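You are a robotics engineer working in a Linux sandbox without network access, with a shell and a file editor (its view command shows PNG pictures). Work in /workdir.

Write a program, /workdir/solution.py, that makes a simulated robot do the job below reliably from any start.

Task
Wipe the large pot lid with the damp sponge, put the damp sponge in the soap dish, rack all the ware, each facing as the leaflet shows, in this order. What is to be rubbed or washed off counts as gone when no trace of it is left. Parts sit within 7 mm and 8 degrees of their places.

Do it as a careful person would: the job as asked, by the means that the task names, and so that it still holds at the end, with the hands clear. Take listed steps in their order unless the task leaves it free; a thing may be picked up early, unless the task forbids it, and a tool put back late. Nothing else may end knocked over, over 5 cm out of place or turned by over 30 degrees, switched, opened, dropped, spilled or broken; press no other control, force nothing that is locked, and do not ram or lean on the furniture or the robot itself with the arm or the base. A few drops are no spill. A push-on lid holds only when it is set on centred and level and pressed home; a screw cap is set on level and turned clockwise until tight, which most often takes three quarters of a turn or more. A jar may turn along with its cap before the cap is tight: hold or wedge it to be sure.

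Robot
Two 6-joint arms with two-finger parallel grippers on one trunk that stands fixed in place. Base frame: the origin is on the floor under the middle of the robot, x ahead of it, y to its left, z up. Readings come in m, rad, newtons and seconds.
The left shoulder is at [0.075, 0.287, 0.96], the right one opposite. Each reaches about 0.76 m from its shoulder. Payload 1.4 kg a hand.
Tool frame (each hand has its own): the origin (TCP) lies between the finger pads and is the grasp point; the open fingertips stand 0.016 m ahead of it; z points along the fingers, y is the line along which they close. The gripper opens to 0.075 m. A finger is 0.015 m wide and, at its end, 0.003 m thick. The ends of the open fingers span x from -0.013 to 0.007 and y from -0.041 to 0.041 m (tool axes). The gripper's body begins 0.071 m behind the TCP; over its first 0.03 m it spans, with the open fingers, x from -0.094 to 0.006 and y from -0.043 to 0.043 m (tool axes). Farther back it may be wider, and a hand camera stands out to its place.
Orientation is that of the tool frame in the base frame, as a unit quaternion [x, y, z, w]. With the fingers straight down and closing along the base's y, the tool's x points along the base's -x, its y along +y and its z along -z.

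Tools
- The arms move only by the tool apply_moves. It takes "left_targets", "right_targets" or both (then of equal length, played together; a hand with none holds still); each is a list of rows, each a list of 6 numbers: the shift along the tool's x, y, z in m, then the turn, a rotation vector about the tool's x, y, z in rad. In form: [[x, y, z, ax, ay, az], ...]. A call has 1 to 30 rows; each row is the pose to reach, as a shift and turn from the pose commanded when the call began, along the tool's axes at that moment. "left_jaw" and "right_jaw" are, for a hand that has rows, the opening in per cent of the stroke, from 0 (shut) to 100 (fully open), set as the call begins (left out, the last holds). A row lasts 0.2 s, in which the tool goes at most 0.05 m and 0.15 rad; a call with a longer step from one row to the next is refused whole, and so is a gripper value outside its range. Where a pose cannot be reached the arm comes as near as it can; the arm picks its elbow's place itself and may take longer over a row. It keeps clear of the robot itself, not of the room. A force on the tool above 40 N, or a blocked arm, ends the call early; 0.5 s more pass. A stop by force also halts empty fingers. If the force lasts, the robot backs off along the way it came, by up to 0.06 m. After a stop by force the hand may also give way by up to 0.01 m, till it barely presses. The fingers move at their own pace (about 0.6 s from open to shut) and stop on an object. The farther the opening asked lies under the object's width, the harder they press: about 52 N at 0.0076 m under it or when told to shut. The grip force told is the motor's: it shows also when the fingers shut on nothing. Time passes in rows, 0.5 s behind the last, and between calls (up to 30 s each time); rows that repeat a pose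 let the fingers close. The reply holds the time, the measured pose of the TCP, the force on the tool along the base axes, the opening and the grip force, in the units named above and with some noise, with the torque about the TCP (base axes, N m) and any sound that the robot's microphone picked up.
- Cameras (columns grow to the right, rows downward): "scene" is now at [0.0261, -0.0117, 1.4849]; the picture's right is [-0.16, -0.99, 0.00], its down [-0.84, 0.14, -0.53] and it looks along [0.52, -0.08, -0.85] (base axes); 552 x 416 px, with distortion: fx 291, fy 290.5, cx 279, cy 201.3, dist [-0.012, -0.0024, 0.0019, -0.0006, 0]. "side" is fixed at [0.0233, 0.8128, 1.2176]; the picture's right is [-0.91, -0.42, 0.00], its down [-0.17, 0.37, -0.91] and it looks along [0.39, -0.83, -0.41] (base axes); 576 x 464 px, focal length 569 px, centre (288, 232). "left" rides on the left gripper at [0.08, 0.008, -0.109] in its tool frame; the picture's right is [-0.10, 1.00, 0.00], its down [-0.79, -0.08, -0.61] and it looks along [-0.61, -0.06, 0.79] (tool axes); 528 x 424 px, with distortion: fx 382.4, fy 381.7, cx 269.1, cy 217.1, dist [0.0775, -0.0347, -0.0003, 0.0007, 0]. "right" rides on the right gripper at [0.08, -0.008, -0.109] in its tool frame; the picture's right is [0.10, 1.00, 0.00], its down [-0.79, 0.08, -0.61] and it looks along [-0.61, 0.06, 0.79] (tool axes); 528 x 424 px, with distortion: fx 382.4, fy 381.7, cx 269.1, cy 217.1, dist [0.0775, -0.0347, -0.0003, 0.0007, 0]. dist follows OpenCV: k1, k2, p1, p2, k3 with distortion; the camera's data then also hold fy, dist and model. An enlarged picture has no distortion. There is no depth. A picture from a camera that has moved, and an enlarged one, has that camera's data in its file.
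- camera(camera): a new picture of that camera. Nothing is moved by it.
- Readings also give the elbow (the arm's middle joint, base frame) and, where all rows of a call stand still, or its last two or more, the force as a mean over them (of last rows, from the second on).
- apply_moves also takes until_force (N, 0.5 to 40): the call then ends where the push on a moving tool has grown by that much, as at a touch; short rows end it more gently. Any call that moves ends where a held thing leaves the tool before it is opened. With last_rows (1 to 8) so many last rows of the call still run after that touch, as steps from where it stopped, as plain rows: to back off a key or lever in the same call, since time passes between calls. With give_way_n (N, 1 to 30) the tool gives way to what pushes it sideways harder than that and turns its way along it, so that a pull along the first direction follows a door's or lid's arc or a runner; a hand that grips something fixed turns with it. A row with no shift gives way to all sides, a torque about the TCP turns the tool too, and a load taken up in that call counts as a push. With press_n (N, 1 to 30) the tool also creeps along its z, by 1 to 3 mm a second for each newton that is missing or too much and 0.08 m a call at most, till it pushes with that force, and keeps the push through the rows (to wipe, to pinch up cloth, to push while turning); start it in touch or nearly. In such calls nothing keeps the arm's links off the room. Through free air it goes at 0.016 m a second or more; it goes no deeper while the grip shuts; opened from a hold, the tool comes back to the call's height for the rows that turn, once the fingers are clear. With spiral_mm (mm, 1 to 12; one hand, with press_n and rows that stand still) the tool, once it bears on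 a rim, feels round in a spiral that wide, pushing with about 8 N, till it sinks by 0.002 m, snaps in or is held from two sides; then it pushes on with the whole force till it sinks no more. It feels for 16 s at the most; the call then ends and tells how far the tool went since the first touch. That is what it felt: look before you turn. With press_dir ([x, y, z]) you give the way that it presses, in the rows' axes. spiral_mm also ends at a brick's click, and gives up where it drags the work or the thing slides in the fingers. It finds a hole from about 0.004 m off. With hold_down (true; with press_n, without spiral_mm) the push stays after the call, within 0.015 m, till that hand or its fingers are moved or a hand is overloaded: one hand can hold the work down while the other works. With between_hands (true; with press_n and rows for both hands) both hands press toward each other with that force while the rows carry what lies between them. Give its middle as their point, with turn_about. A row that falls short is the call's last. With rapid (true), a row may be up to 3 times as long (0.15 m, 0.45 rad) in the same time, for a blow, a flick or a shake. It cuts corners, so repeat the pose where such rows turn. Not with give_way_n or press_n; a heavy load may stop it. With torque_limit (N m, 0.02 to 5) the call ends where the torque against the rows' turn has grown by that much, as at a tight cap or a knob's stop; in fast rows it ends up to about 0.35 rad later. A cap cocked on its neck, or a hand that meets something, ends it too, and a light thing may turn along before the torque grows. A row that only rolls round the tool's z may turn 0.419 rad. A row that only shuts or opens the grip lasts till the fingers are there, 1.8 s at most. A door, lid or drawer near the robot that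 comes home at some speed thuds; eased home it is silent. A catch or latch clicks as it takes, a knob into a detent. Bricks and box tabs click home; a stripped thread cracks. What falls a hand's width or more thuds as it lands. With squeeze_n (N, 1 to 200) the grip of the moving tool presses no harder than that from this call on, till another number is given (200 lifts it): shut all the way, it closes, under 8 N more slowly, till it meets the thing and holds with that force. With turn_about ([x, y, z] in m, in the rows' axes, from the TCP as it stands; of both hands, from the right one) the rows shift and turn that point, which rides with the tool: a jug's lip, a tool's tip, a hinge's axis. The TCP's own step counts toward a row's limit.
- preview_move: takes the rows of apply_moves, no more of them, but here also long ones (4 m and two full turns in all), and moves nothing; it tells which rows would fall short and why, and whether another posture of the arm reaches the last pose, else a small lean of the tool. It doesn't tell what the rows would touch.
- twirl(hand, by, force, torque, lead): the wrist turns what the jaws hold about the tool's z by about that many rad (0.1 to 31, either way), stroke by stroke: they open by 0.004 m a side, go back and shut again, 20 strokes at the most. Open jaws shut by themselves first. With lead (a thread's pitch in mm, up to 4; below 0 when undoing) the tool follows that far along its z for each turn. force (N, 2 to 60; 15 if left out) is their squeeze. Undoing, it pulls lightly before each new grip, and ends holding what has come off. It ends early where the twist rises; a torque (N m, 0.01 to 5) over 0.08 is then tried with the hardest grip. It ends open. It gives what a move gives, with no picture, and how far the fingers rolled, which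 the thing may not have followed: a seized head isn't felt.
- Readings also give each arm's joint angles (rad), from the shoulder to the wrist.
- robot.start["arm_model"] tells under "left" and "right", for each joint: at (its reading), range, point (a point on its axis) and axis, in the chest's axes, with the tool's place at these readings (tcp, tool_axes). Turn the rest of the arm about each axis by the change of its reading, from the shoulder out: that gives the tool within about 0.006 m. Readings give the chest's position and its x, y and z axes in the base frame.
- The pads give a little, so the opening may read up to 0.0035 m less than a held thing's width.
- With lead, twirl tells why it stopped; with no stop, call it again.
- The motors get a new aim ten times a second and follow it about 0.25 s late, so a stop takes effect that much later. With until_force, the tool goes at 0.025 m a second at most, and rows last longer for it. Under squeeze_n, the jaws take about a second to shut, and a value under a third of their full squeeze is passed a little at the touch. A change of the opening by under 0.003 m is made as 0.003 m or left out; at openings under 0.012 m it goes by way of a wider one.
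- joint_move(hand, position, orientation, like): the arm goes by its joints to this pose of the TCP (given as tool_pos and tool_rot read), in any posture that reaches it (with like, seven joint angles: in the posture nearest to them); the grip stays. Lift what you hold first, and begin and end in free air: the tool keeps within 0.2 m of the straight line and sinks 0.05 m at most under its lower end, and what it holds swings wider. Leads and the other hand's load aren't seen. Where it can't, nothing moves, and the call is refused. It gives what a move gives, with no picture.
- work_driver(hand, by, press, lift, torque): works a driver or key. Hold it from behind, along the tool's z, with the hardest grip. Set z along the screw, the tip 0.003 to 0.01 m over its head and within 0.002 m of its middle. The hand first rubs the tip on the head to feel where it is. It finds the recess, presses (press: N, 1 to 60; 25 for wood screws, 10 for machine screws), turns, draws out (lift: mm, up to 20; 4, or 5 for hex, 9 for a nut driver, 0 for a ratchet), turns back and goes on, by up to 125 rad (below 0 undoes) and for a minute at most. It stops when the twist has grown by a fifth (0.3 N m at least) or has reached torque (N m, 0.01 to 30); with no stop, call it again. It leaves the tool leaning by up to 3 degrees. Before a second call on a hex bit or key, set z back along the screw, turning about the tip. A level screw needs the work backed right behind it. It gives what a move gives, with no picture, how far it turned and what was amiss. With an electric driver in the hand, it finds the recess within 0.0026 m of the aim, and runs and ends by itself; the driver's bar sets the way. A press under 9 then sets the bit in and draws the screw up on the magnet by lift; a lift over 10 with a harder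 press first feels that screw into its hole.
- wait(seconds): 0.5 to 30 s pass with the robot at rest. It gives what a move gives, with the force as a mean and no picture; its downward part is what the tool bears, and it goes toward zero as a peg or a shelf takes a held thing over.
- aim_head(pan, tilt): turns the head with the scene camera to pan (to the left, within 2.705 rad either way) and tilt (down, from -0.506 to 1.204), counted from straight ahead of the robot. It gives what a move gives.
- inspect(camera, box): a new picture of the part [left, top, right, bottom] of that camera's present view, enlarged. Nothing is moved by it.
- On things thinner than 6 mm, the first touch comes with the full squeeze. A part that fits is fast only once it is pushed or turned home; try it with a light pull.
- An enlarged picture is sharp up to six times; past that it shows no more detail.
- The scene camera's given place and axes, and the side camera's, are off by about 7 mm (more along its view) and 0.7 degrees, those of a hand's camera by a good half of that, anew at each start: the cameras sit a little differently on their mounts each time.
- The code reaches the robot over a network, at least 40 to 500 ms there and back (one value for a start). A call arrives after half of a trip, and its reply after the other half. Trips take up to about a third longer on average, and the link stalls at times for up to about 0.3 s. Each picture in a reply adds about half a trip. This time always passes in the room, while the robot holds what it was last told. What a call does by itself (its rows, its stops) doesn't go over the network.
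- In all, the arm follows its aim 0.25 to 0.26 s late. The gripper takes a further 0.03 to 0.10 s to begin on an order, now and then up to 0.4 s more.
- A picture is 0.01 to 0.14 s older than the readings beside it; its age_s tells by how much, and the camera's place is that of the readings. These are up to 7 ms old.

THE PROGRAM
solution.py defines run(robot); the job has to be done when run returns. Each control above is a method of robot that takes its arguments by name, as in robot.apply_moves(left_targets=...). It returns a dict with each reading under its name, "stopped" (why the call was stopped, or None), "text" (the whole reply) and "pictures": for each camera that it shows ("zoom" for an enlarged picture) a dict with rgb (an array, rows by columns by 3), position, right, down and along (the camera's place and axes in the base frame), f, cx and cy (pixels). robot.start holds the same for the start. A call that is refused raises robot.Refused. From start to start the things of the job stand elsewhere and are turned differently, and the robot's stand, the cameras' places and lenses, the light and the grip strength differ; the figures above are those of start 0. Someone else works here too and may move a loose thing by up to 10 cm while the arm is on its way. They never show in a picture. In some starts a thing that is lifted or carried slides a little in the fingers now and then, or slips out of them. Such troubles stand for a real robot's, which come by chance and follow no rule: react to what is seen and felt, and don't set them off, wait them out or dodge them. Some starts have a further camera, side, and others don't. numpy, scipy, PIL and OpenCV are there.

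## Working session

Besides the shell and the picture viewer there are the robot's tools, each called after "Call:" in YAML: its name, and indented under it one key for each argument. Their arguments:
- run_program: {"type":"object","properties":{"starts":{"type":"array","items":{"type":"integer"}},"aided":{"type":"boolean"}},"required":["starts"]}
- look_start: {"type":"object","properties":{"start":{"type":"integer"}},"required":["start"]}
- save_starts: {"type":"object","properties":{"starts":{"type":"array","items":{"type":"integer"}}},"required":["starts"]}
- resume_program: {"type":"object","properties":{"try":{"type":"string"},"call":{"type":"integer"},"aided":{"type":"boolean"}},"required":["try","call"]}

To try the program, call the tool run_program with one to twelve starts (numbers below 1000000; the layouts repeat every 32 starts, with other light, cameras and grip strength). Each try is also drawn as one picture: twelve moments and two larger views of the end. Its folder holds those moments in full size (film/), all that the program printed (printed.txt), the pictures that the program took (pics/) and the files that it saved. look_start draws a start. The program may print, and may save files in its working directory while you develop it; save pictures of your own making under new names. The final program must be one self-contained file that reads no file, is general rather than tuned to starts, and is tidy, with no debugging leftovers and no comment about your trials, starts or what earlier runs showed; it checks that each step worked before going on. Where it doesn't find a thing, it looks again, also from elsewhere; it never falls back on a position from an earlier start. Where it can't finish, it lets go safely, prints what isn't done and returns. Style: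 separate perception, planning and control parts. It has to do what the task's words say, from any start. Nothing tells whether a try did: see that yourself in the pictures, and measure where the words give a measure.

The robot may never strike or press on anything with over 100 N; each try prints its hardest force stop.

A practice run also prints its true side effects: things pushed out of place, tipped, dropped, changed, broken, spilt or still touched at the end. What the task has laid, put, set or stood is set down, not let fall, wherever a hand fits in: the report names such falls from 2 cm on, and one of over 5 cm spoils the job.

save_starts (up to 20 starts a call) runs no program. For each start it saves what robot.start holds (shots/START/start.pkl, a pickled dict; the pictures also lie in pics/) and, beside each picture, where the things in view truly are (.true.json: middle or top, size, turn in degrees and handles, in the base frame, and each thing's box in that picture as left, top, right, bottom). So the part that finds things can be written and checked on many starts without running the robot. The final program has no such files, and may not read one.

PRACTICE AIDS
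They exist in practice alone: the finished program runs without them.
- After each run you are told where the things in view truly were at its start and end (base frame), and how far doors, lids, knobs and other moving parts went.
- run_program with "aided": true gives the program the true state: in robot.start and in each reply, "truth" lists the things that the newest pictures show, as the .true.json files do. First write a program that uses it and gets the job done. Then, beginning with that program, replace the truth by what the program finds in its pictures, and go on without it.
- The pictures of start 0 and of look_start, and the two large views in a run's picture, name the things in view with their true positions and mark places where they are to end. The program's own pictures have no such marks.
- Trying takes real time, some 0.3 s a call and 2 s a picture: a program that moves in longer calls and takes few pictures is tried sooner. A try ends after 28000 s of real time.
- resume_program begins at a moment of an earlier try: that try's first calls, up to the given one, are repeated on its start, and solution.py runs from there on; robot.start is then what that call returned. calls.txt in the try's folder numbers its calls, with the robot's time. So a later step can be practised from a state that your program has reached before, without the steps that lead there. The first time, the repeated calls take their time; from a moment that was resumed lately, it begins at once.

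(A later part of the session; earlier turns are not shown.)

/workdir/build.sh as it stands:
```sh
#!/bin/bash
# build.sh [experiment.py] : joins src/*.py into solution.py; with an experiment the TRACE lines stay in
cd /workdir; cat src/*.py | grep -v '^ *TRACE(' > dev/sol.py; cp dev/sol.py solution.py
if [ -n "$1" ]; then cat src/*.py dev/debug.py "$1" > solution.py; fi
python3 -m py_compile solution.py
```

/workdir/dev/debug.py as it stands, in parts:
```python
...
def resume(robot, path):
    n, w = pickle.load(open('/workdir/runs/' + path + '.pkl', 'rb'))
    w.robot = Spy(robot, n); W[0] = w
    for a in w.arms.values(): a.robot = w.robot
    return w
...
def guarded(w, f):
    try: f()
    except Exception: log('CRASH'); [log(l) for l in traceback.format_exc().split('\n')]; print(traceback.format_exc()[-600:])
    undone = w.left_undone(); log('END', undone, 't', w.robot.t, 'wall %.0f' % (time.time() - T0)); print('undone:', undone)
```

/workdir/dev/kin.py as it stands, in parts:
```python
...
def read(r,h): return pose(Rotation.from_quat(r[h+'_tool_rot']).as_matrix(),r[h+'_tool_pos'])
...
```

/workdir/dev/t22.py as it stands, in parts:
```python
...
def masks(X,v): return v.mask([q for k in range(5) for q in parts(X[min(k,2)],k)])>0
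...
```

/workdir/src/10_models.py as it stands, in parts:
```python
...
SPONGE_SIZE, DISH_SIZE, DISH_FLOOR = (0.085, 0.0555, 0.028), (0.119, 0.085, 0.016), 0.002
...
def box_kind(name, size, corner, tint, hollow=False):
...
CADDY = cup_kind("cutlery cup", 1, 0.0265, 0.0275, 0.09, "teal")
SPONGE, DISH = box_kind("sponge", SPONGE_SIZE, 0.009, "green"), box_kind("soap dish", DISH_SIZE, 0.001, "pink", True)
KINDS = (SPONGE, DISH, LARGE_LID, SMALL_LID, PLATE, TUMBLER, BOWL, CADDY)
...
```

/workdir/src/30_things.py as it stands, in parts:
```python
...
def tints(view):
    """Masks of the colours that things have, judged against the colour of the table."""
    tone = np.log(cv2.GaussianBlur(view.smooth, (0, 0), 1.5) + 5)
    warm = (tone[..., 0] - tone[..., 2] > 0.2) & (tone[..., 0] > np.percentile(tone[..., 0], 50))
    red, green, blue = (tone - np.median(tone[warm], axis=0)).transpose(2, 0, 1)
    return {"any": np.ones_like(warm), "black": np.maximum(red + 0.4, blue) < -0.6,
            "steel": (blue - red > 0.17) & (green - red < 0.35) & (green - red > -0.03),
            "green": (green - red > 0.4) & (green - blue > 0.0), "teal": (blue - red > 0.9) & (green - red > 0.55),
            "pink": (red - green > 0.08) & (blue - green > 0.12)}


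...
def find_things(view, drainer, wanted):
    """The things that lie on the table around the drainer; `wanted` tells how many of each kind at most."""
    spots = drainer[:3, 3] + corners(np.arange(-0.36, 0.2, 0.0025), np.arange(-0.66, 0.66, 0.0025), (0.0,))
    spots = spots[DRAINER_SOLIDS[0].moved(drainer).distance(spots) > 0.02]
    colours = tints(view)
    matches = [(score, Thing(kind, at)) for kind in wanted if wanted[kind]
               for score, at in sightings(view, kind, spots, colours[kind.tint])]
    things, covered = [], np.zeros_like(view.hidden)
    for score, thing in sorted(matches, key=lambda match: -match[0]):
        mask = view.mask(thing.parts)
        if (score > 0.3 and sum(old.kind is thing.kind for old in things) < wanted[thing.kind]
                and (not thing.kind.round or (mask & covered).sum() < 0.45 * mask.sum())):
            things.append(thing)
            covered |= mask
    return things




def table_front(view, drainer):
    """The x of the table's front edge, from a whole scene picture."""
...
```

```bash
cd /workdir && cat src/80_workplace.py src/85_steps.py src/90_job.py
```

```text
# ======================================================================================
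# Control: moving among the things, and keeping track of them
# ======================================================================================

TABLE_HEIGHT = 0.742
PARKED = {"left": tool_pose((0.2, 0.55, 0.24), 1.0), "right": tool_pose((0.17, -0.58, 0.24), -1.1)}


class Workplace:
    """Keeps the site up to date and brings the arms to poses in it."""

    def __init__(self, robot):
        base = shift(0.0, 0.0, -TABLE_HEIGHT)
        self.robot, self.scene = robot, None
        self.arms = {hand: Arm(robot, hand, base) for hand in HANDS}
        self.site = Site(base, {hand: arm.calibration for hand, arm in self.arms.items()})

    # ----- moves

    def planner(self, hand):
        """A planner that also knows the other arm as it stands, and what that holds."""
        other = self.arms[HANDS[1 - HANDS.index(hand)]]
        planner = self.site.planner(hand, [arm.held for arm in self.arms.values()],
                                    [Thing(other.held.kind, other.at @ other.in_hand)] if other.held else [])
        planner.solids += arm_solids(other.calibration, other.q, other.opening)
        return planner

    def go(self, hand, T, jaw=None):
        """Travel to a tool pose, clear of everything."""
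        arm, planner = self.arms[hand], self.planner(hand)
        body = hand_points(arm.opening if arm.held else max(arm.opening, jaw or 0.0))
        if arm.held:
            body = np.vstack([body] + [carried(arm.in_hand, solid.hull()) for solid in arm.held.kind.solids])
        arm.anchor()
        if planner.ease(T) < -0.1 or planner.room(T, body) < -0.004:
            raise Trouble(f"the {hand} hand cannot get there")
        arm.travel(planner.route(arm.aim, arm.calibration.joints(T)[0], body), jaw)

    def park(self, *hands):
        for hand in hands or sorted(HANDS, key=lambda hand: -self.arms[hand].at[2, 3]):
            if not self.arms[hand].held and norm(gap(self.arms[hand].at, PARKED[hand])[:3]) > 0.05:
                self.go(hand, PARKED[hand])

    # ----- the scene camera

    def overhead(self, area):
        """A sharp view of an area, joined from enlarged pictures of the scene camera."""
        views = [View(self.robot.inspect(camera="scene", box=box)["pictures"]["zoom"]) for box in zoom_boxes(self.scene, area, 4)]
        for view in views:
            view.at = self.scene.at @ inverse(self.scene.told) @ view.told
        return overhead_view(views, area)

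    def find_drainer(self):
        """Fix the world frame on the drainer."""
        self.scene = View(self.robot.camera(camera="scene")["pictures"]["scene"])
        site, found = self.site, locate_drainer(self.scene)
        if found is None:
            raise Trouble("the drainer is not in sight")
        level = shift(0.0, 0.0, -found[2, 3])
        self.scene.at = level @ self.scene.told
        view = self.overhead(carried(level @ found, corners((-0.16, 0.16), (-0.24, 0.24), (0.0, 0.07))))
        upright = shift(*found[:2, 3], 0.0) @ spin(Z, heading(found))
        fit = fit_pose(view, drainer_edges, inverse(level @ found) @ view.at, inverse(upright) @ view.at,
                       (0.02, 0.015), (6, 4, 3, 2, 2, 2), True)
        found = inverse(level) @ view.at @ inverse(fit.at)
        site.drainer, site.base = shift(*found[:2, 3], 0.0) @ spin(Z, heading(found)), shift(0.0, 0.0, -found[2, 3])
        self.scene.at = site.drainer @ inverse(found) @ self.scene.told
        site.front = table_front(self.scene, site.drainer)
        for arm in self.arms.values():
            arm.calibration.base = site.base

    def survey(self, just_racked=None):
        """Find anew all that is not in the drainer; tells whether the thing just racked is seen in its seat."""
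        self.park()
        site = self.site
        view = self.overhead(site.drainer[:3, 3] + corners((-0.4, 0.22), (-0.7, 0.7), (0.0, 0.09)))
        seated = just_racked is None or is_seated(view, just_racked.seat)
        racked = [thing for thing in site.things if thing.seat and (seated or thing is not just_racked)]
        for thing in racked:
            view.hide(thing.parts, margin=1)
        wanted = {kind: kind.count - sum(thing.kind is kind for thing in racked) for kind in KINDS}
        site.things = racked + find_things(view, site.drainer, wanted)
        for lid in site.loose(LARGE_LID):
            self.stain = find_stain(view, lid)
            lid.at = lid.at @ spin(Z, self.stain or 0.0)
        TRACE("survey", view, seated)
        return seated

    # ----- the hands' cameras

    def sight(self, hand, view, search):
        """Improve an arm's calibration by a picture that shows the drainer."""
        arm, expected = self.arms[hand], inverse(self.site.drainer) @ view.at
        fit = sight_drainer(view, expected, search and len(arm.calibration.sightings) < 2) or search and sight_drainer(view, expected, True)
        if fit:
            arm.calibration.add(arm.q, fit, self.site.drainer)
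        return fit

    def calibrate(self, hand):
        arm, views, visited = self.arms[hand], [], []
        while len(arm.calibration.sightings) < 7 or not arm.calibration.mount_fit:
            if len(views) > 16:
                raise Trouble(f"the {hand} camera does not make out the drainer")
            self.go(hand, looking_pose(self.planner(hand), self.site.drainer, visited), STROKE)
            visited.append(arm.q)
            views.append(arm.look())
            self.sight(hand, views[-1], True)
            if len(views) > 3 and not arm.calibration.mount_fit:
                arm.calibration.mount_fit = sight_fingers(views, arm.opening, arm.calibration.nominal_mount)
                arm.calibration.solve()
        self.park(hand)


# ======================================================================================
# Control: taking things and putting them down
# ======================================================================================

class Handler(Workplace):
    """Takes things and sets them down, and checks each of these steps."""

    def look_closely(self, hand, thing, reach):
        view = self.arms[hand].look()
        for arm in self.arms.values():
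            if arm.held and arm.held is not thing:
                view.hide(Thing(arm.held.kind, arm.at @ arm.in_hand).parts)
        at = sight_lying(view, thing, reach)
        if at is None:
            raise Trouble(f"the {thing.kind.name} is not where it was")
        thing.at = at

    def check_grip(self, hand):
        arm = self.arms[hand]
        least, most = HANDLING[arm.held.kind].widths
        if not least < arm.opening < most:
            name, arm.held = arm.held.kind.name, None
            raise Trouble(f"the {name} is not in the fingers")

    def shut_on(self, move):
        arm, handling = self.arms[move.hand], HANDLING[move.thing.kind]
        arm.settle()
        arm.grip(0.0, min(handling.squeeze, 15.0))
        arm.held, arm.in_hand = move.thing, inverse(move.hold)
        TRACE("shut", arm, move.thing)
        self.check_grip(move.hand)
        if move.thing.kind is not PLATE and handling.squeeze > 15.0:
            arm.grip(0.0, handling.squeeze)

    def grasp(self, move):
        """Close in on a thing, looking at it twice on the way, and shut the fingers on it."""
        hand, thing, arm = move.hand, move.thing, self.arms[move.hand]
        self.go(hand, ways_to_take(thing.at @ move.grasp)[0], HANDLING[thing.kind].jaw)
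        self.look_closely(hand, thing, 0.02)
        arm.follow(ways_to_take(thing.at @ move.grasp)[1:3], 0.1)
        arm.settle(0.0015)
        self.look_closely(hand, thing, 0.006)
        arm.follow([thing.at @ move.grasp @ shift(0.0, 0.0, -0.025)])
        if arm.feel(thing.at @ move.grasp) > 0.008:
            raise Trouble(f"the fingers do not get round the {thing.kind.name}")
        self.shut_on(move)

    def take(self, move):
        arm, thing = self.arms[move.hand], move.thing
        self.grasp(move)
        arm.follow([ways_to_take(thing.at @ move.grasp)[-1]], 0.05)
        arm.grip(0.0, HANDLING[thing.kind].squeeze)
        TRACE("lifted", arm, thing)
        self.check_grip(move.hand)

    def way_to(self, hand, seat):
        (merit,), (way,) = ways_to_seat(self.planner(hand), seat, inverse(self.arms[hand].in_hand)[None])
        if merit == -np.inf:
            raise Trouble(f"there is no way to the place of the {seat.kind.name}")
        return way

    def take_aim(self, hand, seat, way):
        """The way to a seat, corrected by a look at the held thing and at what is to bear it."""
        arm, was_in_hand, moved = self.arms[hand], self.arms[hand].in_hand, np.eye(4)
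        view = arm.look()
        if seat.kind is not SPONGE:
            at, view.at = view.at, arm.calibration.mount()
            seen, view.at = sight_held(view, seat.kind, arm.in_hand), at
            arm.in_hand = arm.in_hand if seen is None else seen
        if seat.host:
            was = seat.host.at
            self.look_closely(hand, seat.host, 0.02)
            moved = seat.host.at @ inverse(was)
            seat.at = moved @ seat.at
        if seat.racked:
            for thing in self.site.things:
                view.hide(Thing(thing.kind, arm.at @ arm.in_hand).parts if thing is arm.held else thing.parts, margin=6)
            fit = self.sight(hand, view, False)
            TRACE("sighted", arm, view, fit)
        return moved @ way @ was_in_hand @ inverse(arm.in_hand)

    def lower(self, hand, way):
        """Go down a way by feel; tells whether the held thing got to its end."""
        arm = self.arms[hand]
        arm.follow(way[:2])
        arm.settle()
        if arm.held.kind is PLATE:
            arm.grip(0.0, 25.0)
        for T in way[2:-1]:
            left = arm.feel(T, 10.0)
            TRACE("in", arm, arm.held, left)
            self.check_grip(hand)
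            if left > 0.012:
                return False
        return True

    def put(self, hand, seat):
        arm, thing = self.arms[hand], self.arms[hand].held
        for _ in range(3):
            way = self.way_to(hand, seat)
            self.go(hand, way[0])
            self.check_grip(hand)
            TRACE("hover", arm, thing)
            way = self.take_aim(hand, seat, way)
            if self.lower(hand, way):
                thing.at, thing.seat = (seat.at, seat) if seat.racked else (way[-2] @ arm.in_hand, None)
                if thing.kind is PLATE and not seat.racked:
                    thing.at = seat.at
                return self.let_go(hand, way[-1])
            arm.follow([shift(0.0, 0.0, way[0][2, 3] - arm.at[2, 3]) @ arm.at], 0.04)
        raise Trouble(f"the {thing.kind.name} does not go into its place")

    def let_go(self, hand, withdrawn):
        arm, thing = self.arms[hand], self.arms[hand].held
        arm.grip(HANDLING[thing.kind].release)
        arm.held = None
        arm.follow([withdrawn], 0.05)
        TRACE("out", arm, thing)

    def carry(self, move):
        if move is None:
            raise Trouble("a thing cannot be brought to its place")
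        TRACE("move", move)
        self.park(*(hand for hand in HANDS if hand != move.hand))
        self.take(move)
        self.put(move.hand, move.seat)

    def set_down(self, hand):
        """Get rid of a held thing: on the nearest free spot, or else on whatever lies under it."""
        arm, thing = self.arms[hand], self.arms[hand].held
        thing.at = arm.at @ arm.in_hand
        planner, hold = self.planner(hand), inverse(arm.in_hand)[None]
        seats = (Seat(thing.kind, spot @ spin(Z, turn), seat_on_table(thing.kind, spot).ridge)
                 for spot in self.site.free_spots(thing, 0.03) for turn in ([0.0] if thing.kind.round else degrees(0, 150, 30)))
        try:
            self.put(hand, next(seat for seat in seats if ways_to_seat(planner, seat, hold)[0][0] > 0.5))
        except (Trouble, StopIteration):
            if arm.held:
                lowest = min(part[:, 2].min() for part in Thing(thing.kind, arm.at @ arm.in_hand).parts)
                arm.follow([shift(0.0, 0.0, -lowest) @ arm.at], 0.025, until_force=8.0)
                self.let_go(hand, arm.at @ shift(0.0, 0.0, -0.05))

    def free_hands(self):
        """After trouble: empty both hands and get them clear of the things."""
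        for hand in sorted(HANDS, key=lambda hand: not (self.arms[hand].held and self.arms[hand].held.kind is SPONGE)):
            arm = self.arms[hand]
            if arm.held and not HANDLING[arm.held.kind].widths[0] < arm.opening:
                arm.held = None
            if not arm.held:
                arm.grip(max(arm.jaw, arm.opening + 0.012))
            if arm.at[2, 3] < 0.2:
                back = arm.at if arm.held else arm.at @ shift(0.0, 0.0, -0.03)
                arm.follow([back, shift(0.0, 0.0, 0.04) @ back], 0.05)
            if arm.held:
                self.set_down(hand)
            self.park(hand)


# ======================================================================================
# The job
# ======================================================================================

class Wiping:
    """One hand holds the large lid by its knob and turns it, the other rubs it with the sponge."""

    def __init__(self, handler, plan):
        self.handler, self.plan, self.swing = handler, plan, 0.0
        self.wiper, self.holder = handler.arms[plan.wiper], handler.arms[plan.holder]
        self.lid, self.sponge = handler.site.the(LARGE_LID), handler.site.the(SPONGE)
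        plan.at = shift(*self.lid.at[:2, 3], 0.0) @ spin(Z, heading(plan.at))

    def knob_move(self):
        grasp = spin(Z, heading(self.plan.at) + self.swing - heading(self.lid.at)) @ self.plan.knob_grasp
        return Move(0.0, self.plan.holder, self.lid, grasp, grasp)

    def take_up(self):
        """Take the sponge, by way of a rest on the lid if it cannot be taken in the right hold where it lies; then the knob."""
        handler, site, plan = self.handler, self.handler.site, self.plan
        move = grip_for_wiping(site, self.sponge, plan)
        if move is None or move.merit < GOOD:
            for step in plan_moves(site, [self.sponge], seat_on_dome(self.lid, heading(plan.at)))[:1] or [None]:
                handler.carry(step)
            handler.park(plan.holder)
            move = grip_for_wiping(site, self.sponge, plan)
        if move is None:
            raise Trouble("the sponge is not yet where the wiping hand can take it")
        handler.take(move)
        self.wiper.in_hand = inverse(plan.hold)
        handler.go(plan.wiper, plan.aside(0.12))
        handler.grasp(self.knob_move())

    def swing_to(self, angle):
        self.holder.follow(self.plan.on_knob(np.linspace(self.swing, angle, 5)[1:]), 0.1)
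        self.holder.settle(0.002)
        self.swing = angle

    def turn_lid(self, facing):
        """Turn the lid, stroke by stroke, until this angle of it faces the wiping hand."""
        left = np.angle(np.exp(1j * (heading(self.plan.at) - facing - heading(self.lid.at))))
        while abs(left) > 0.04:
            stroke = np.clip(self.swing + left, -WIPE_SWING, WIPE_SWING) - self.swing
            if abs(stroke) > 0.04:
                self.swing_to(self.swing + stroke)
                left, self.lid.at = left - stroke, self.plan.at @ spin(Z, heading(self.lid.at) + stroke - heading(self.plan.at))
            else:
                self.holder.grip(BY_KNOB.release)
                self.holder.held = None
                self.swing_to(-self.swing)
                self.handler.look_closely(self.plan.holder, self.lid, 0.008)
                self.holder.follow([self.lid.at @ self.knob_move().grasp])
                self.handler.shut_on(self.knob_move())
        self.handler.check_grip(self.plan.holder)

    def rub(self, depth):
        plan = self.plan
        self.wiper.follow([plan.stroke(0.0, 0.025), plan.stroke(0.0, 0.004)], 0.15)
        there_and_back = WIPE_ARC * np.array([0.0] + 2 * [0.5, 1.0, 0.5, 0.0, -0.5, -1.0, -0.5, 0.0])
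        rubbed = self.wiper.follow(plan.stroke(there_and_back, -depth), 0.11)
        TRACE("rubbed", self.wiper, self.sponge)
        self.wiper.follow([plan.stroke(0.0, 0.025)], 0.15)
        self.handler.check_grip(plan.wiper)
        if not rubbed:
            raise Trouble("the sponge was stopped on the lid")

    def clean(self, stain_seen):
        """Rub along the stain, then wider and harder, until none of it shows."""
        rounds = [(degrees(-45, 45, 45), 0.008), (degrees(-66, 66, 44), 0.011)] if stain_seen else []
        for facings, depth in rounds + [(degrees(-160, 160, 40), 0.011)]:
            now = np.angle(np.exp(1j * (heading(self.plan.at) - heading(self.lid.at))))
            for facing in facings if now < 0 else facings[::-1]:
                self.turn_lid(facing)
                self.rub(depth)
            self.wiper.follow([self.plan.aside(0.08)], 0.15)
            if is_clean(self.holder.look(), self.lid):
                return
        raise Trouble("the stain does not come off")

    def finish(self):
        self.handler.let_go(self.plan.holder, self.holder.at @ shift(0.0, 0.0, -0.06))
        self.handler.park(self.plan.holder)


class Job(Handler):
    def __init__(self, robot):
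        super().__init__(robot)
        self.stain, self.wiped, self.seats = None, False, []

    def attempt(self, step, tries):
        """Do a step; after trouble, empty the hands, look again and start it anew."""
        for _ in range(tries):
            try:
                step()
                return True
            except (Trouble, self.robot.Refused) as trouble:
                print(f"Trouble: {trouble}.")
                TRACE("trouble", trouble)
                self.free_hands()
                if self.site.drainer is not None:
                    self.survey()
        return False

    def get_ready(self):
        self.park()
        self.find_drainer()
        self.seats = seats_in(self.site.drainer)
        self.survey()
        for hand in HANDS:
            self.calibrate(hand)

    def wipe_lid(self):
        site, plan = self.site, plan_wipe(self.site)
        lid, sponge = site.the(LARGE_LID), site.the(SPONGE)
        TRACE("wipe", plan)
        if covers(plan.at, sponge):
            self.carry(move_aside(site, sponge, plan))
        if norm(gap(plan.at, lid.at)[:2]) > 0.001:
            self.carry(direct_move(site, lid, seat_on_table(LARGE_LID, plan.at)))
            self.survey()
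            if norm(gap(plan.at, site.the(LARGE_LID).at)[:2]) > 0.015:
                raise Trouble("the large lid is not where it was put")
        wiping = Wiping(self, plan)
        wiping.take_up()
        wiping.clean(self.stain is not None)
        self.wiped = True
        wiping.finish()
        seat = seat_in_dish(site.the(DISH))
        if ways_to_seat(self.planner(plan.wiper), seat, plan.hold[None])[0][0] < GOOD:
            seat = seat_on_dome(wiping.lid, heading(plan.at))
        self.put(plan.wiper, seat)
        if seat.host.kind is DISH:
            self.survey()

    def sponge_is_in_dish(self):
        return any(lies_in(sponge, dish) for sponge in self.site.loose(SPONGE) for dish in self.site.loose(DISH))

    def put_sponge_away(self):
        for _ in range(3):
            if self.sponge_is_in_dish():
                return
            moves = plan_moves(self.site, [self.site.the(SPONGE)], seat_in_dish(self.site.the(DISH)))
            self.carry(moves[0] if moves else None)
            self.survey()
        raise Trouble("the sponge is not in the soap dish")

    def open_seats(self):
        return [seat for seat in self.seats if all(thing.seat is not seat for thing in self.site.things)]

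    def rack_one(self, move):
        self.carry(move)
        if not self.survey(move.thing if move.seat.racked else None):
            print(f"The {move.thing.kind.name} is not seen in its seat.")

    def rack_ware(self):
        tries = dict.fromkeys(self.seats, 0)
        while moves := next_moves(self.site, [seat for seat in self.open_seats() if tries[seat] < 5]):
            tries[moves[-1].seat] += 1
            self.attempt(lambda: self.rack_one(moves[0]), 1)
            TRACE("checkpoint", moves[0])

    def left_undone(self):
        return (["wiping the large lid"] * (not self.wiped) + ["putting the sponge in the soap dish"] * (not self.sponge_is_in_dish())
                + [f"racking a {seat.kind.name}" for seat in self.open_seats()] + ["racking the ware"] * (not self.seats))

    def do(self):
        if (self.attempt(self.get_ready, 3) and self.attempt(lambda: self.wiped or self.wipe_lid(), 5)
                and self.attempt(self.put_sponge_away, 4)):
            self.rack_ware()


def run(robot):
    job = Job(robot)
    try:
        job.do()
    except (Trouble, robot.Refused) as trouble:
        print(f"Giving up: {trouble}.")
    undone = job.left_undone()
    print(f"Not done: {'; '.join(undone)}." if undone else "The job is done.")
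```

```bash
cd /workdir && ls runs/028_start0 | head -70; grep -n "survey\|MOVE\|at soap\|at sponge" runs/028_start0/log.txt | head -50; cat m.sh; cat dev/off.py
```

```text
c58.pkl
calls.txt
d001_survey.jpg
d002_fitlargelid.jpg
d003_fitlargelid.jpg
d004_fitlargelid.jpg
d005_survey.jpg
d006_fitsponge.jpg
d007_fitsponge.jpg
d008_fitlargelid.jpg
d009_fitlargelid.jpg
d010_fitlargelid.jpg
d011_fitlargelid.jpg
d012_fitlargelid.jpg
d013_clean.jpg
d014_fitlargelid.jpg
d015_fitlargelid.jpg
d016_fitlargelid.jpg
d017_clean.jpg
d018_fitlargelid.jpg
d019_fitsponge.jpg
d020_fitsponge.jpg
d021_fitsoapdish.jpg
d022_survey.jpg
d023_fitsponge.jpg
d024_fitsponge.jpg
d025_fitsoapdish.jpg
d026_survey.jpg
d027_fitsponge.jpg
d028_fitsponge.jpg
d029_fitsoapdish.jpg
d030_survey.jpg
d031_fitsponge.jpg
d032_fitsponge.jpg
d033_fitsoapdish.jpg
d034_survey.jpg
d035_fitsponge.jpg
d036_fitsponge.jpg
d037_fitsoapdish.jpg
d038_survey.jpg
d039_survey.jpg
d040_survey.jpg
film
film.png
log.txt
pics
printed.txt
solution.py
1:survey seated 14  d001 t 8 c22 w20
3:   at soap dish [ 356.5 -104.6    0. ] -91
4:   at sponge [394.3  19.5   0. ] -88
18:MOVE left large lid [425.1 212.5   0. ] to [356.1 191.1   0. ] merit 3.00 lean 35 t 119 c58 w102
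27:survey seated 14  d005 t 168 c101 w157
62:MOVE right sponge [335.8 131.9   7.5] to [ 356.5 -104.7    2. ] merit 1.66 lean 0 t 402 c242 w1297
71:survey seated 14  d022 t 438 c279 w1407
72:   at sponge [ 360.5 -101.5    0. ] -91
73:   at soap dish [ 395.9 -104.    -0. ] -1
74:MOVE right sponge [ 360.5 -101.5    0. ] to [ 395.9 -104.     2. ] merit 1.67 lean 0 t 438 c279 w1407
85:survey seated 14  d026 t 493 c325 w1526
86:   at soap dish [ 348.3 -102.9    0. ] -90
87:   at sponge [393.8  13.2  -0. ] -1
88:MOVE right sponge [393.8  13.2  -0. ] to [ 348.2 -102.9    2. ] merit 1.69 lean 10 t 493 c325 w1526
97:survey seated 14  d030 t 542 c366 w1621
98:   at sponge [ 353.  -104.1    0. ] -88
99:   at soap dish [ 391.7 -105.9    0. ] 0
100:MOVE right sponge [ 353.  -104.1    0. ] to [ 391.7 -105.9    2. ] merit 1.67 lean 0 t 542 c366 w1621
111:survey seated 14  d034 t 597 c412 w1734
112:   at soap dish [ 337.5 -103.2    0. ] -90
113:   at sponge [391.1  11.5  -0. ] -1
114:MOVE right sponge [391.1  11.5  -0. ] to [ 337.5 -103.2    2. ] merit 1.66 lean 10 t 597 c412 w1734
123:survey seated 14  d038 t 642 c448 w1818
124:   at sponge [ 340.1 -103.7    0. ] -89
125:   at soap dish [ 345.7 -218.8   -0. ] -79
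127:survey seated 14  d039 t 649 c465 w1829
129:survey seated 14  d040 t 657 c482 w1841
#!/bin/bash
# m.sh rundir pattern cols [w h]
python3 - "$@" <<'P'
import sys,glob,cv2,numpy as np
d,pat,cols=sys.argv[1],sys.argv[2],int(sys.argv[3])
fs=sorted(set(f for p in pat.split(',') for f in glob.glob(f'/workdir/runs/{d}/{p}')))
ims=[cv2.imread(f) for f in fs]
W=int(sys.argv[4]) if len(sys.argv)>4 else ims[0].shape[1];H=int(W*ims[0].shape[0]/ims[0].shape[1])
ims=[cv2.resize(i,(W,H),interpolation=cv2.INTER_AREA) for i in ims]
for i,f in zip(ims,fs): cv2.putText(i,f.split('/')[-1][:-4],(4,14),0,0.5,(0,0,255),1,cv2.LINE_AA)
while len(ims)%cols: ims.append(ims[0]*0)
cv2.imwrite('/workdir/pics/m.png',np.vstack([np.hstack(ims[i:i+cols]) for i in range(0,len(ims),cols)]));print(len(fs))
P
from sol import *
import pickle,time,json,sys,types
import sol as _s
np.set_printoptions(precision=2,suppress=True,linewidth=200)
L=pickle.load(open('/workdir/dev/layouts.pkl','rb'));K={k.name:k for k in KINDS}
ST=pickle.load(open('/workdir/shots/0/start.pkl','rb'));FR=pickle.load(open('/workdir/dev/fronts.pkl','rb'))
Kind.__repr__=lambda s:s.name
class R: start=ST
def world(s):
    w=Job(R);t=w.site;t.drainer=L[s][0];t.front=FR[s];t.things=[Thing(K[n],at) for n,at in L[s][1]];w.seats=seats_in(t.drainer)
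    for h,a in w.arms.items(): a.q=a.aim=a.calibration.joints(PARKED[h])[0]
    return w
_m=types.ModuleType('solx');sys.modules['solx']=_m
_m.__dict__.update({k:v for k,v in _s.__dict__.items() if isinstance(v,type)});_m._kind=lambda n:K[n]
def load(p): return pickle.load(open('/workdir/runs/'+p+'.pkl','rb'))[1]
def pic(run,name):
    p=json.load(open(f'/workdir/runs/{run}/pics/{name}.json'));p['rgb']=cv2.imread(f'/workdir/runs/{run}/pics/{name}.png')[:,:,::-1];return View(p)
def dots(im,v,P,c,k=1,r=1):
    for u in v.project(P)[0]: cv2.circle(im,(int((u[0]+.5)*k*16-8),int((u[1]+.5)*k*16-8)),int(16*r),c,-1,cv2.LINE_AA,4)
def lean_of(g): return round(float(np.degrees(angle_between(g[:3,2],-Z))))
```

```bash
cd /workdir && ./m.sh 028_start0 'd022_survey.jpg,d040_survey.jpg' 1 1400
```

```text
2
```

View /workdir/pics/m.png

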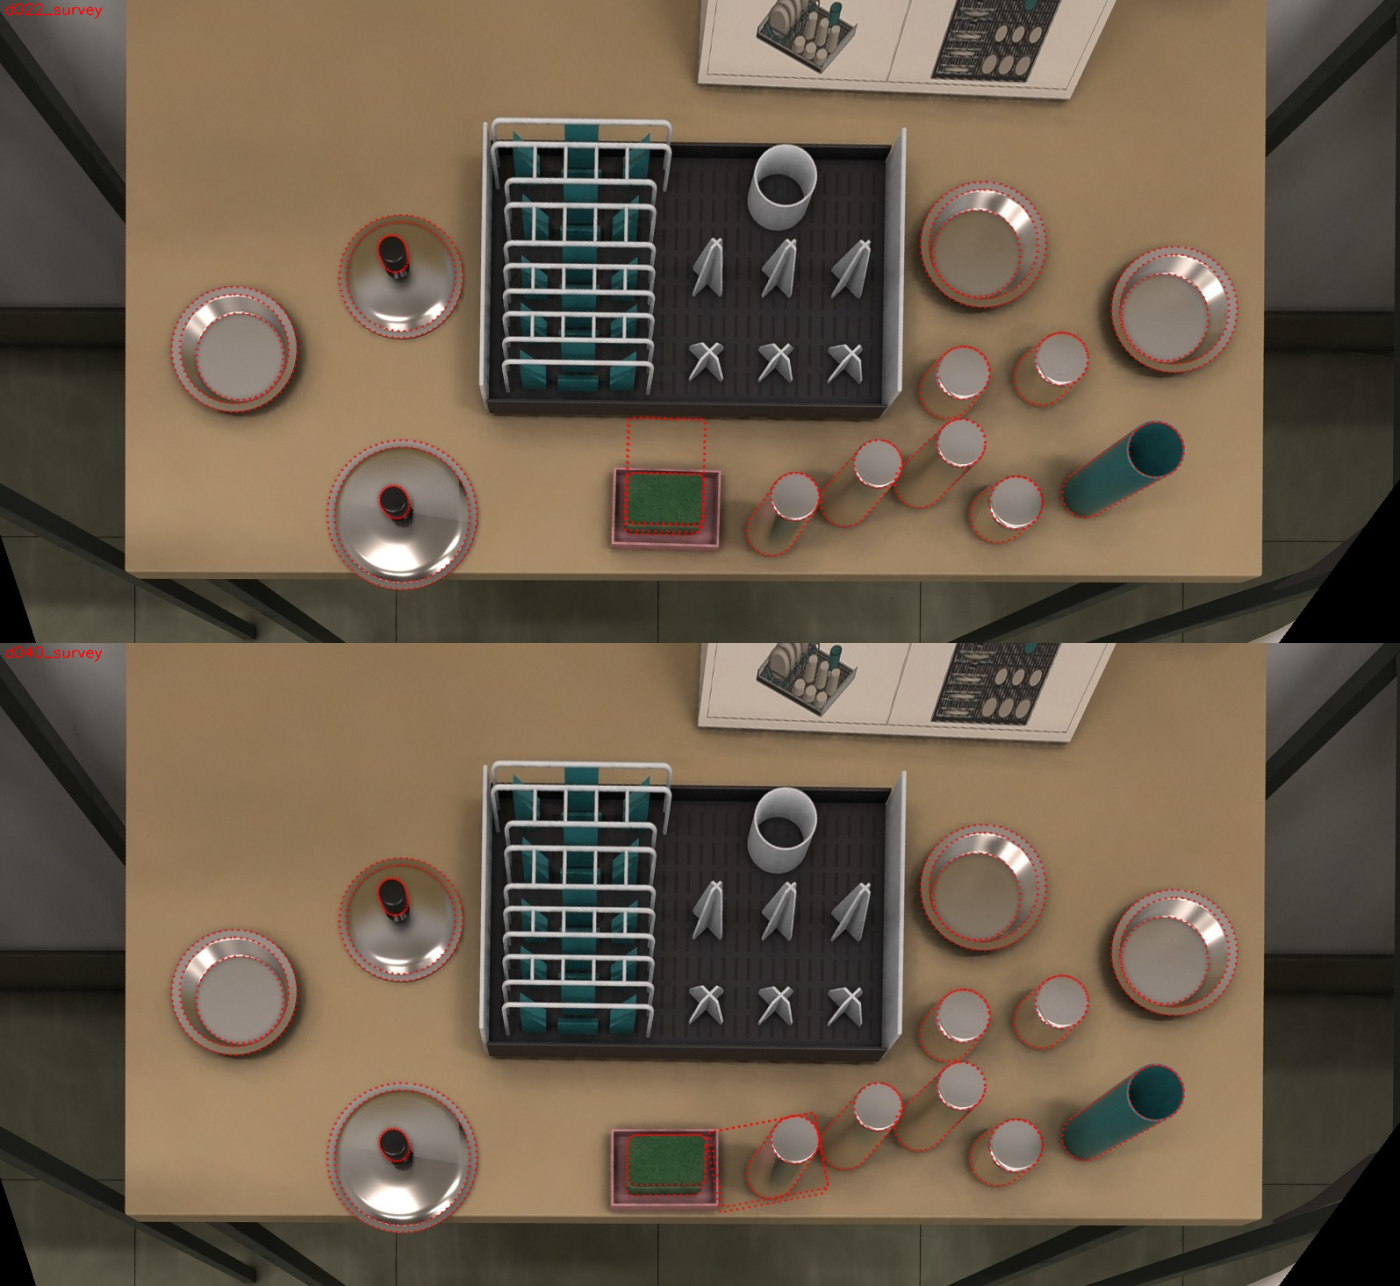

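```bash
cd /workdir && python3 - <<'P'
p='src/30_things.py';s=open(p).read()
s=s.replace('''    return {"any": np.ones_like(warm), "black": np.maximum(red + 0.4, blue) < -0.6,
            "steel": (blue - red > 0.17) & (green - red < 0.35) & (green - red > -0.03),
            "green": (green - red > 0.4) & (green - blue > 0.0), "teal": (blue - red > 0.9) & (green - red > 0.55),
            "pink": (red - green > 0.08) & (blue - green > 0.12)}''','''    masks = {"any": np.ones_like(warm), "black": np.maximum(red + 0.4, blue) < -0.6,
             "steel": (blue - red > 0.17) & (green - red < 0.35) & (green - red > -0.03),
             "green": (green - red > 0.4) & (green - blue > 0.0), "teal": (blue - red > 0.9) & (green - red > 0.55)}
    return masks | {"pink or green": masks["green"] | (red - green > 0.08) & (blue - green > 0.12)}''')
s=s.replace("    return things\n\n\n\n\n","    return things\n\n\n")
open(p,'w').write(s)
p='src/10_models.py';s=open(p).read()
s=s.replace('''SPONGE, DISH = box_kind("sponge", SPONGE_SIZE, 0.009, "green"), box_kind("soap dish", DISH_SIZE, 0.001, "pink", True)''','''SPONGE = box_kind("sponge", SPONGE_SIZE, 0.009, "green")
DISH = box_kind("soap dish", DISH_SIZE, 0.001, "pink or green", hollow=True)''')
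open(p,'w').write(s)
P
cat > dev/rack.py <<'P'
def run(robot):
    w = resume(robot, '028_start0/c58'); VERBOSE[0] = True; w.wiped = True
    guarded(w, w.rack_ware)
P
./build.sh dev/rack.py; ls -d runs/* | tail -30 | tr '\n' ' '; ls -la --time-style=full-iso runs/00[2-9]*/printed.txt | head -20
```

```text
runs/013_start16 runs/013_start17 runs/013_start18 runs/013_start19 runs/013_start20 runs/013_start21 runs/013_start22 runs/013_start23 runs/014_start24 runs/014_start25 runs/014_start26 runs/014_start27 runs/014_start28 runs/014_start29 runs/014_start30 runs/014_start31 runs/015_start0 runs/016_start0 runs/017_start0 runs/018_start0 runs/019_start0 runs/020_start0 runs/021_start0 runs/022_start0 runs/023_start0 runs/024_start0 runs/025_start0 runs/026_start0 runs/027_start0 runs/028_start0 -rw-r--r-- 1 agent agent 1277 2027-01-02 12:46:05.260971910 +0000 runs/004_start0/printed.txt
-rw-r--r-- 1 agent agent 4085 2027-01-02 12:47:55.573815825 +0000 runs/005_start0/printed.txt
-rw-r--r-- 1 agent agent 3363 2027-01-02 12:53:33.644988298 +0000 runs/006_start0/printed.txt
-rw-r--r-- 1 agent agent  106 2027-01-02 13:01:52.078070546 +0000 runs/007_start0/printed.txt
-rw-r--r-- 1 agent agent 1608 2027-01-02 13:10:01.746953789 +0000 runs/008_start0/printed.txt
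-rw-r--r-- 1 agent agent  698 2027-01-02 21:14:13.470086230 +0000 runs/009_start0/printed.txt
```

Call:
resume_program:
  try: "028_start0"
  call: 58

```text
start 0: the program ran to its end; ended at 1202 s after 956 calls; force stops 0; side effects: none; picture: runs/029_start0/film.png
truly, at the start (base frame, m): 
truly, at the end (base frame, m): 
The plate is not seen in its seat.
Trouble: the plate is not in the fingers.
Trouble: the plate is not in the fingers.
Trouble: the plate is not in the fingers.
Trouble: the plate does not go into its place.
Trouble: the left arm was stopped on its way.
Trouble: the plate is not where it was.
Trouble: the plate is not where it was.
Trouble: the plate is not where it was.
Trouble: the plate is not where it was.
Trouble: the plate is not where it was.
Trouble: the plate is not where it was.
Trouble: the plate is not where it was.
Trouble: the plate is not where it was.
Trouble: the plate is not where it was.
undone: ['putting the sponge in the soap dish', 'racking a plate', 'racking a plate', 'racking a plate', 'racking a bowl']
```

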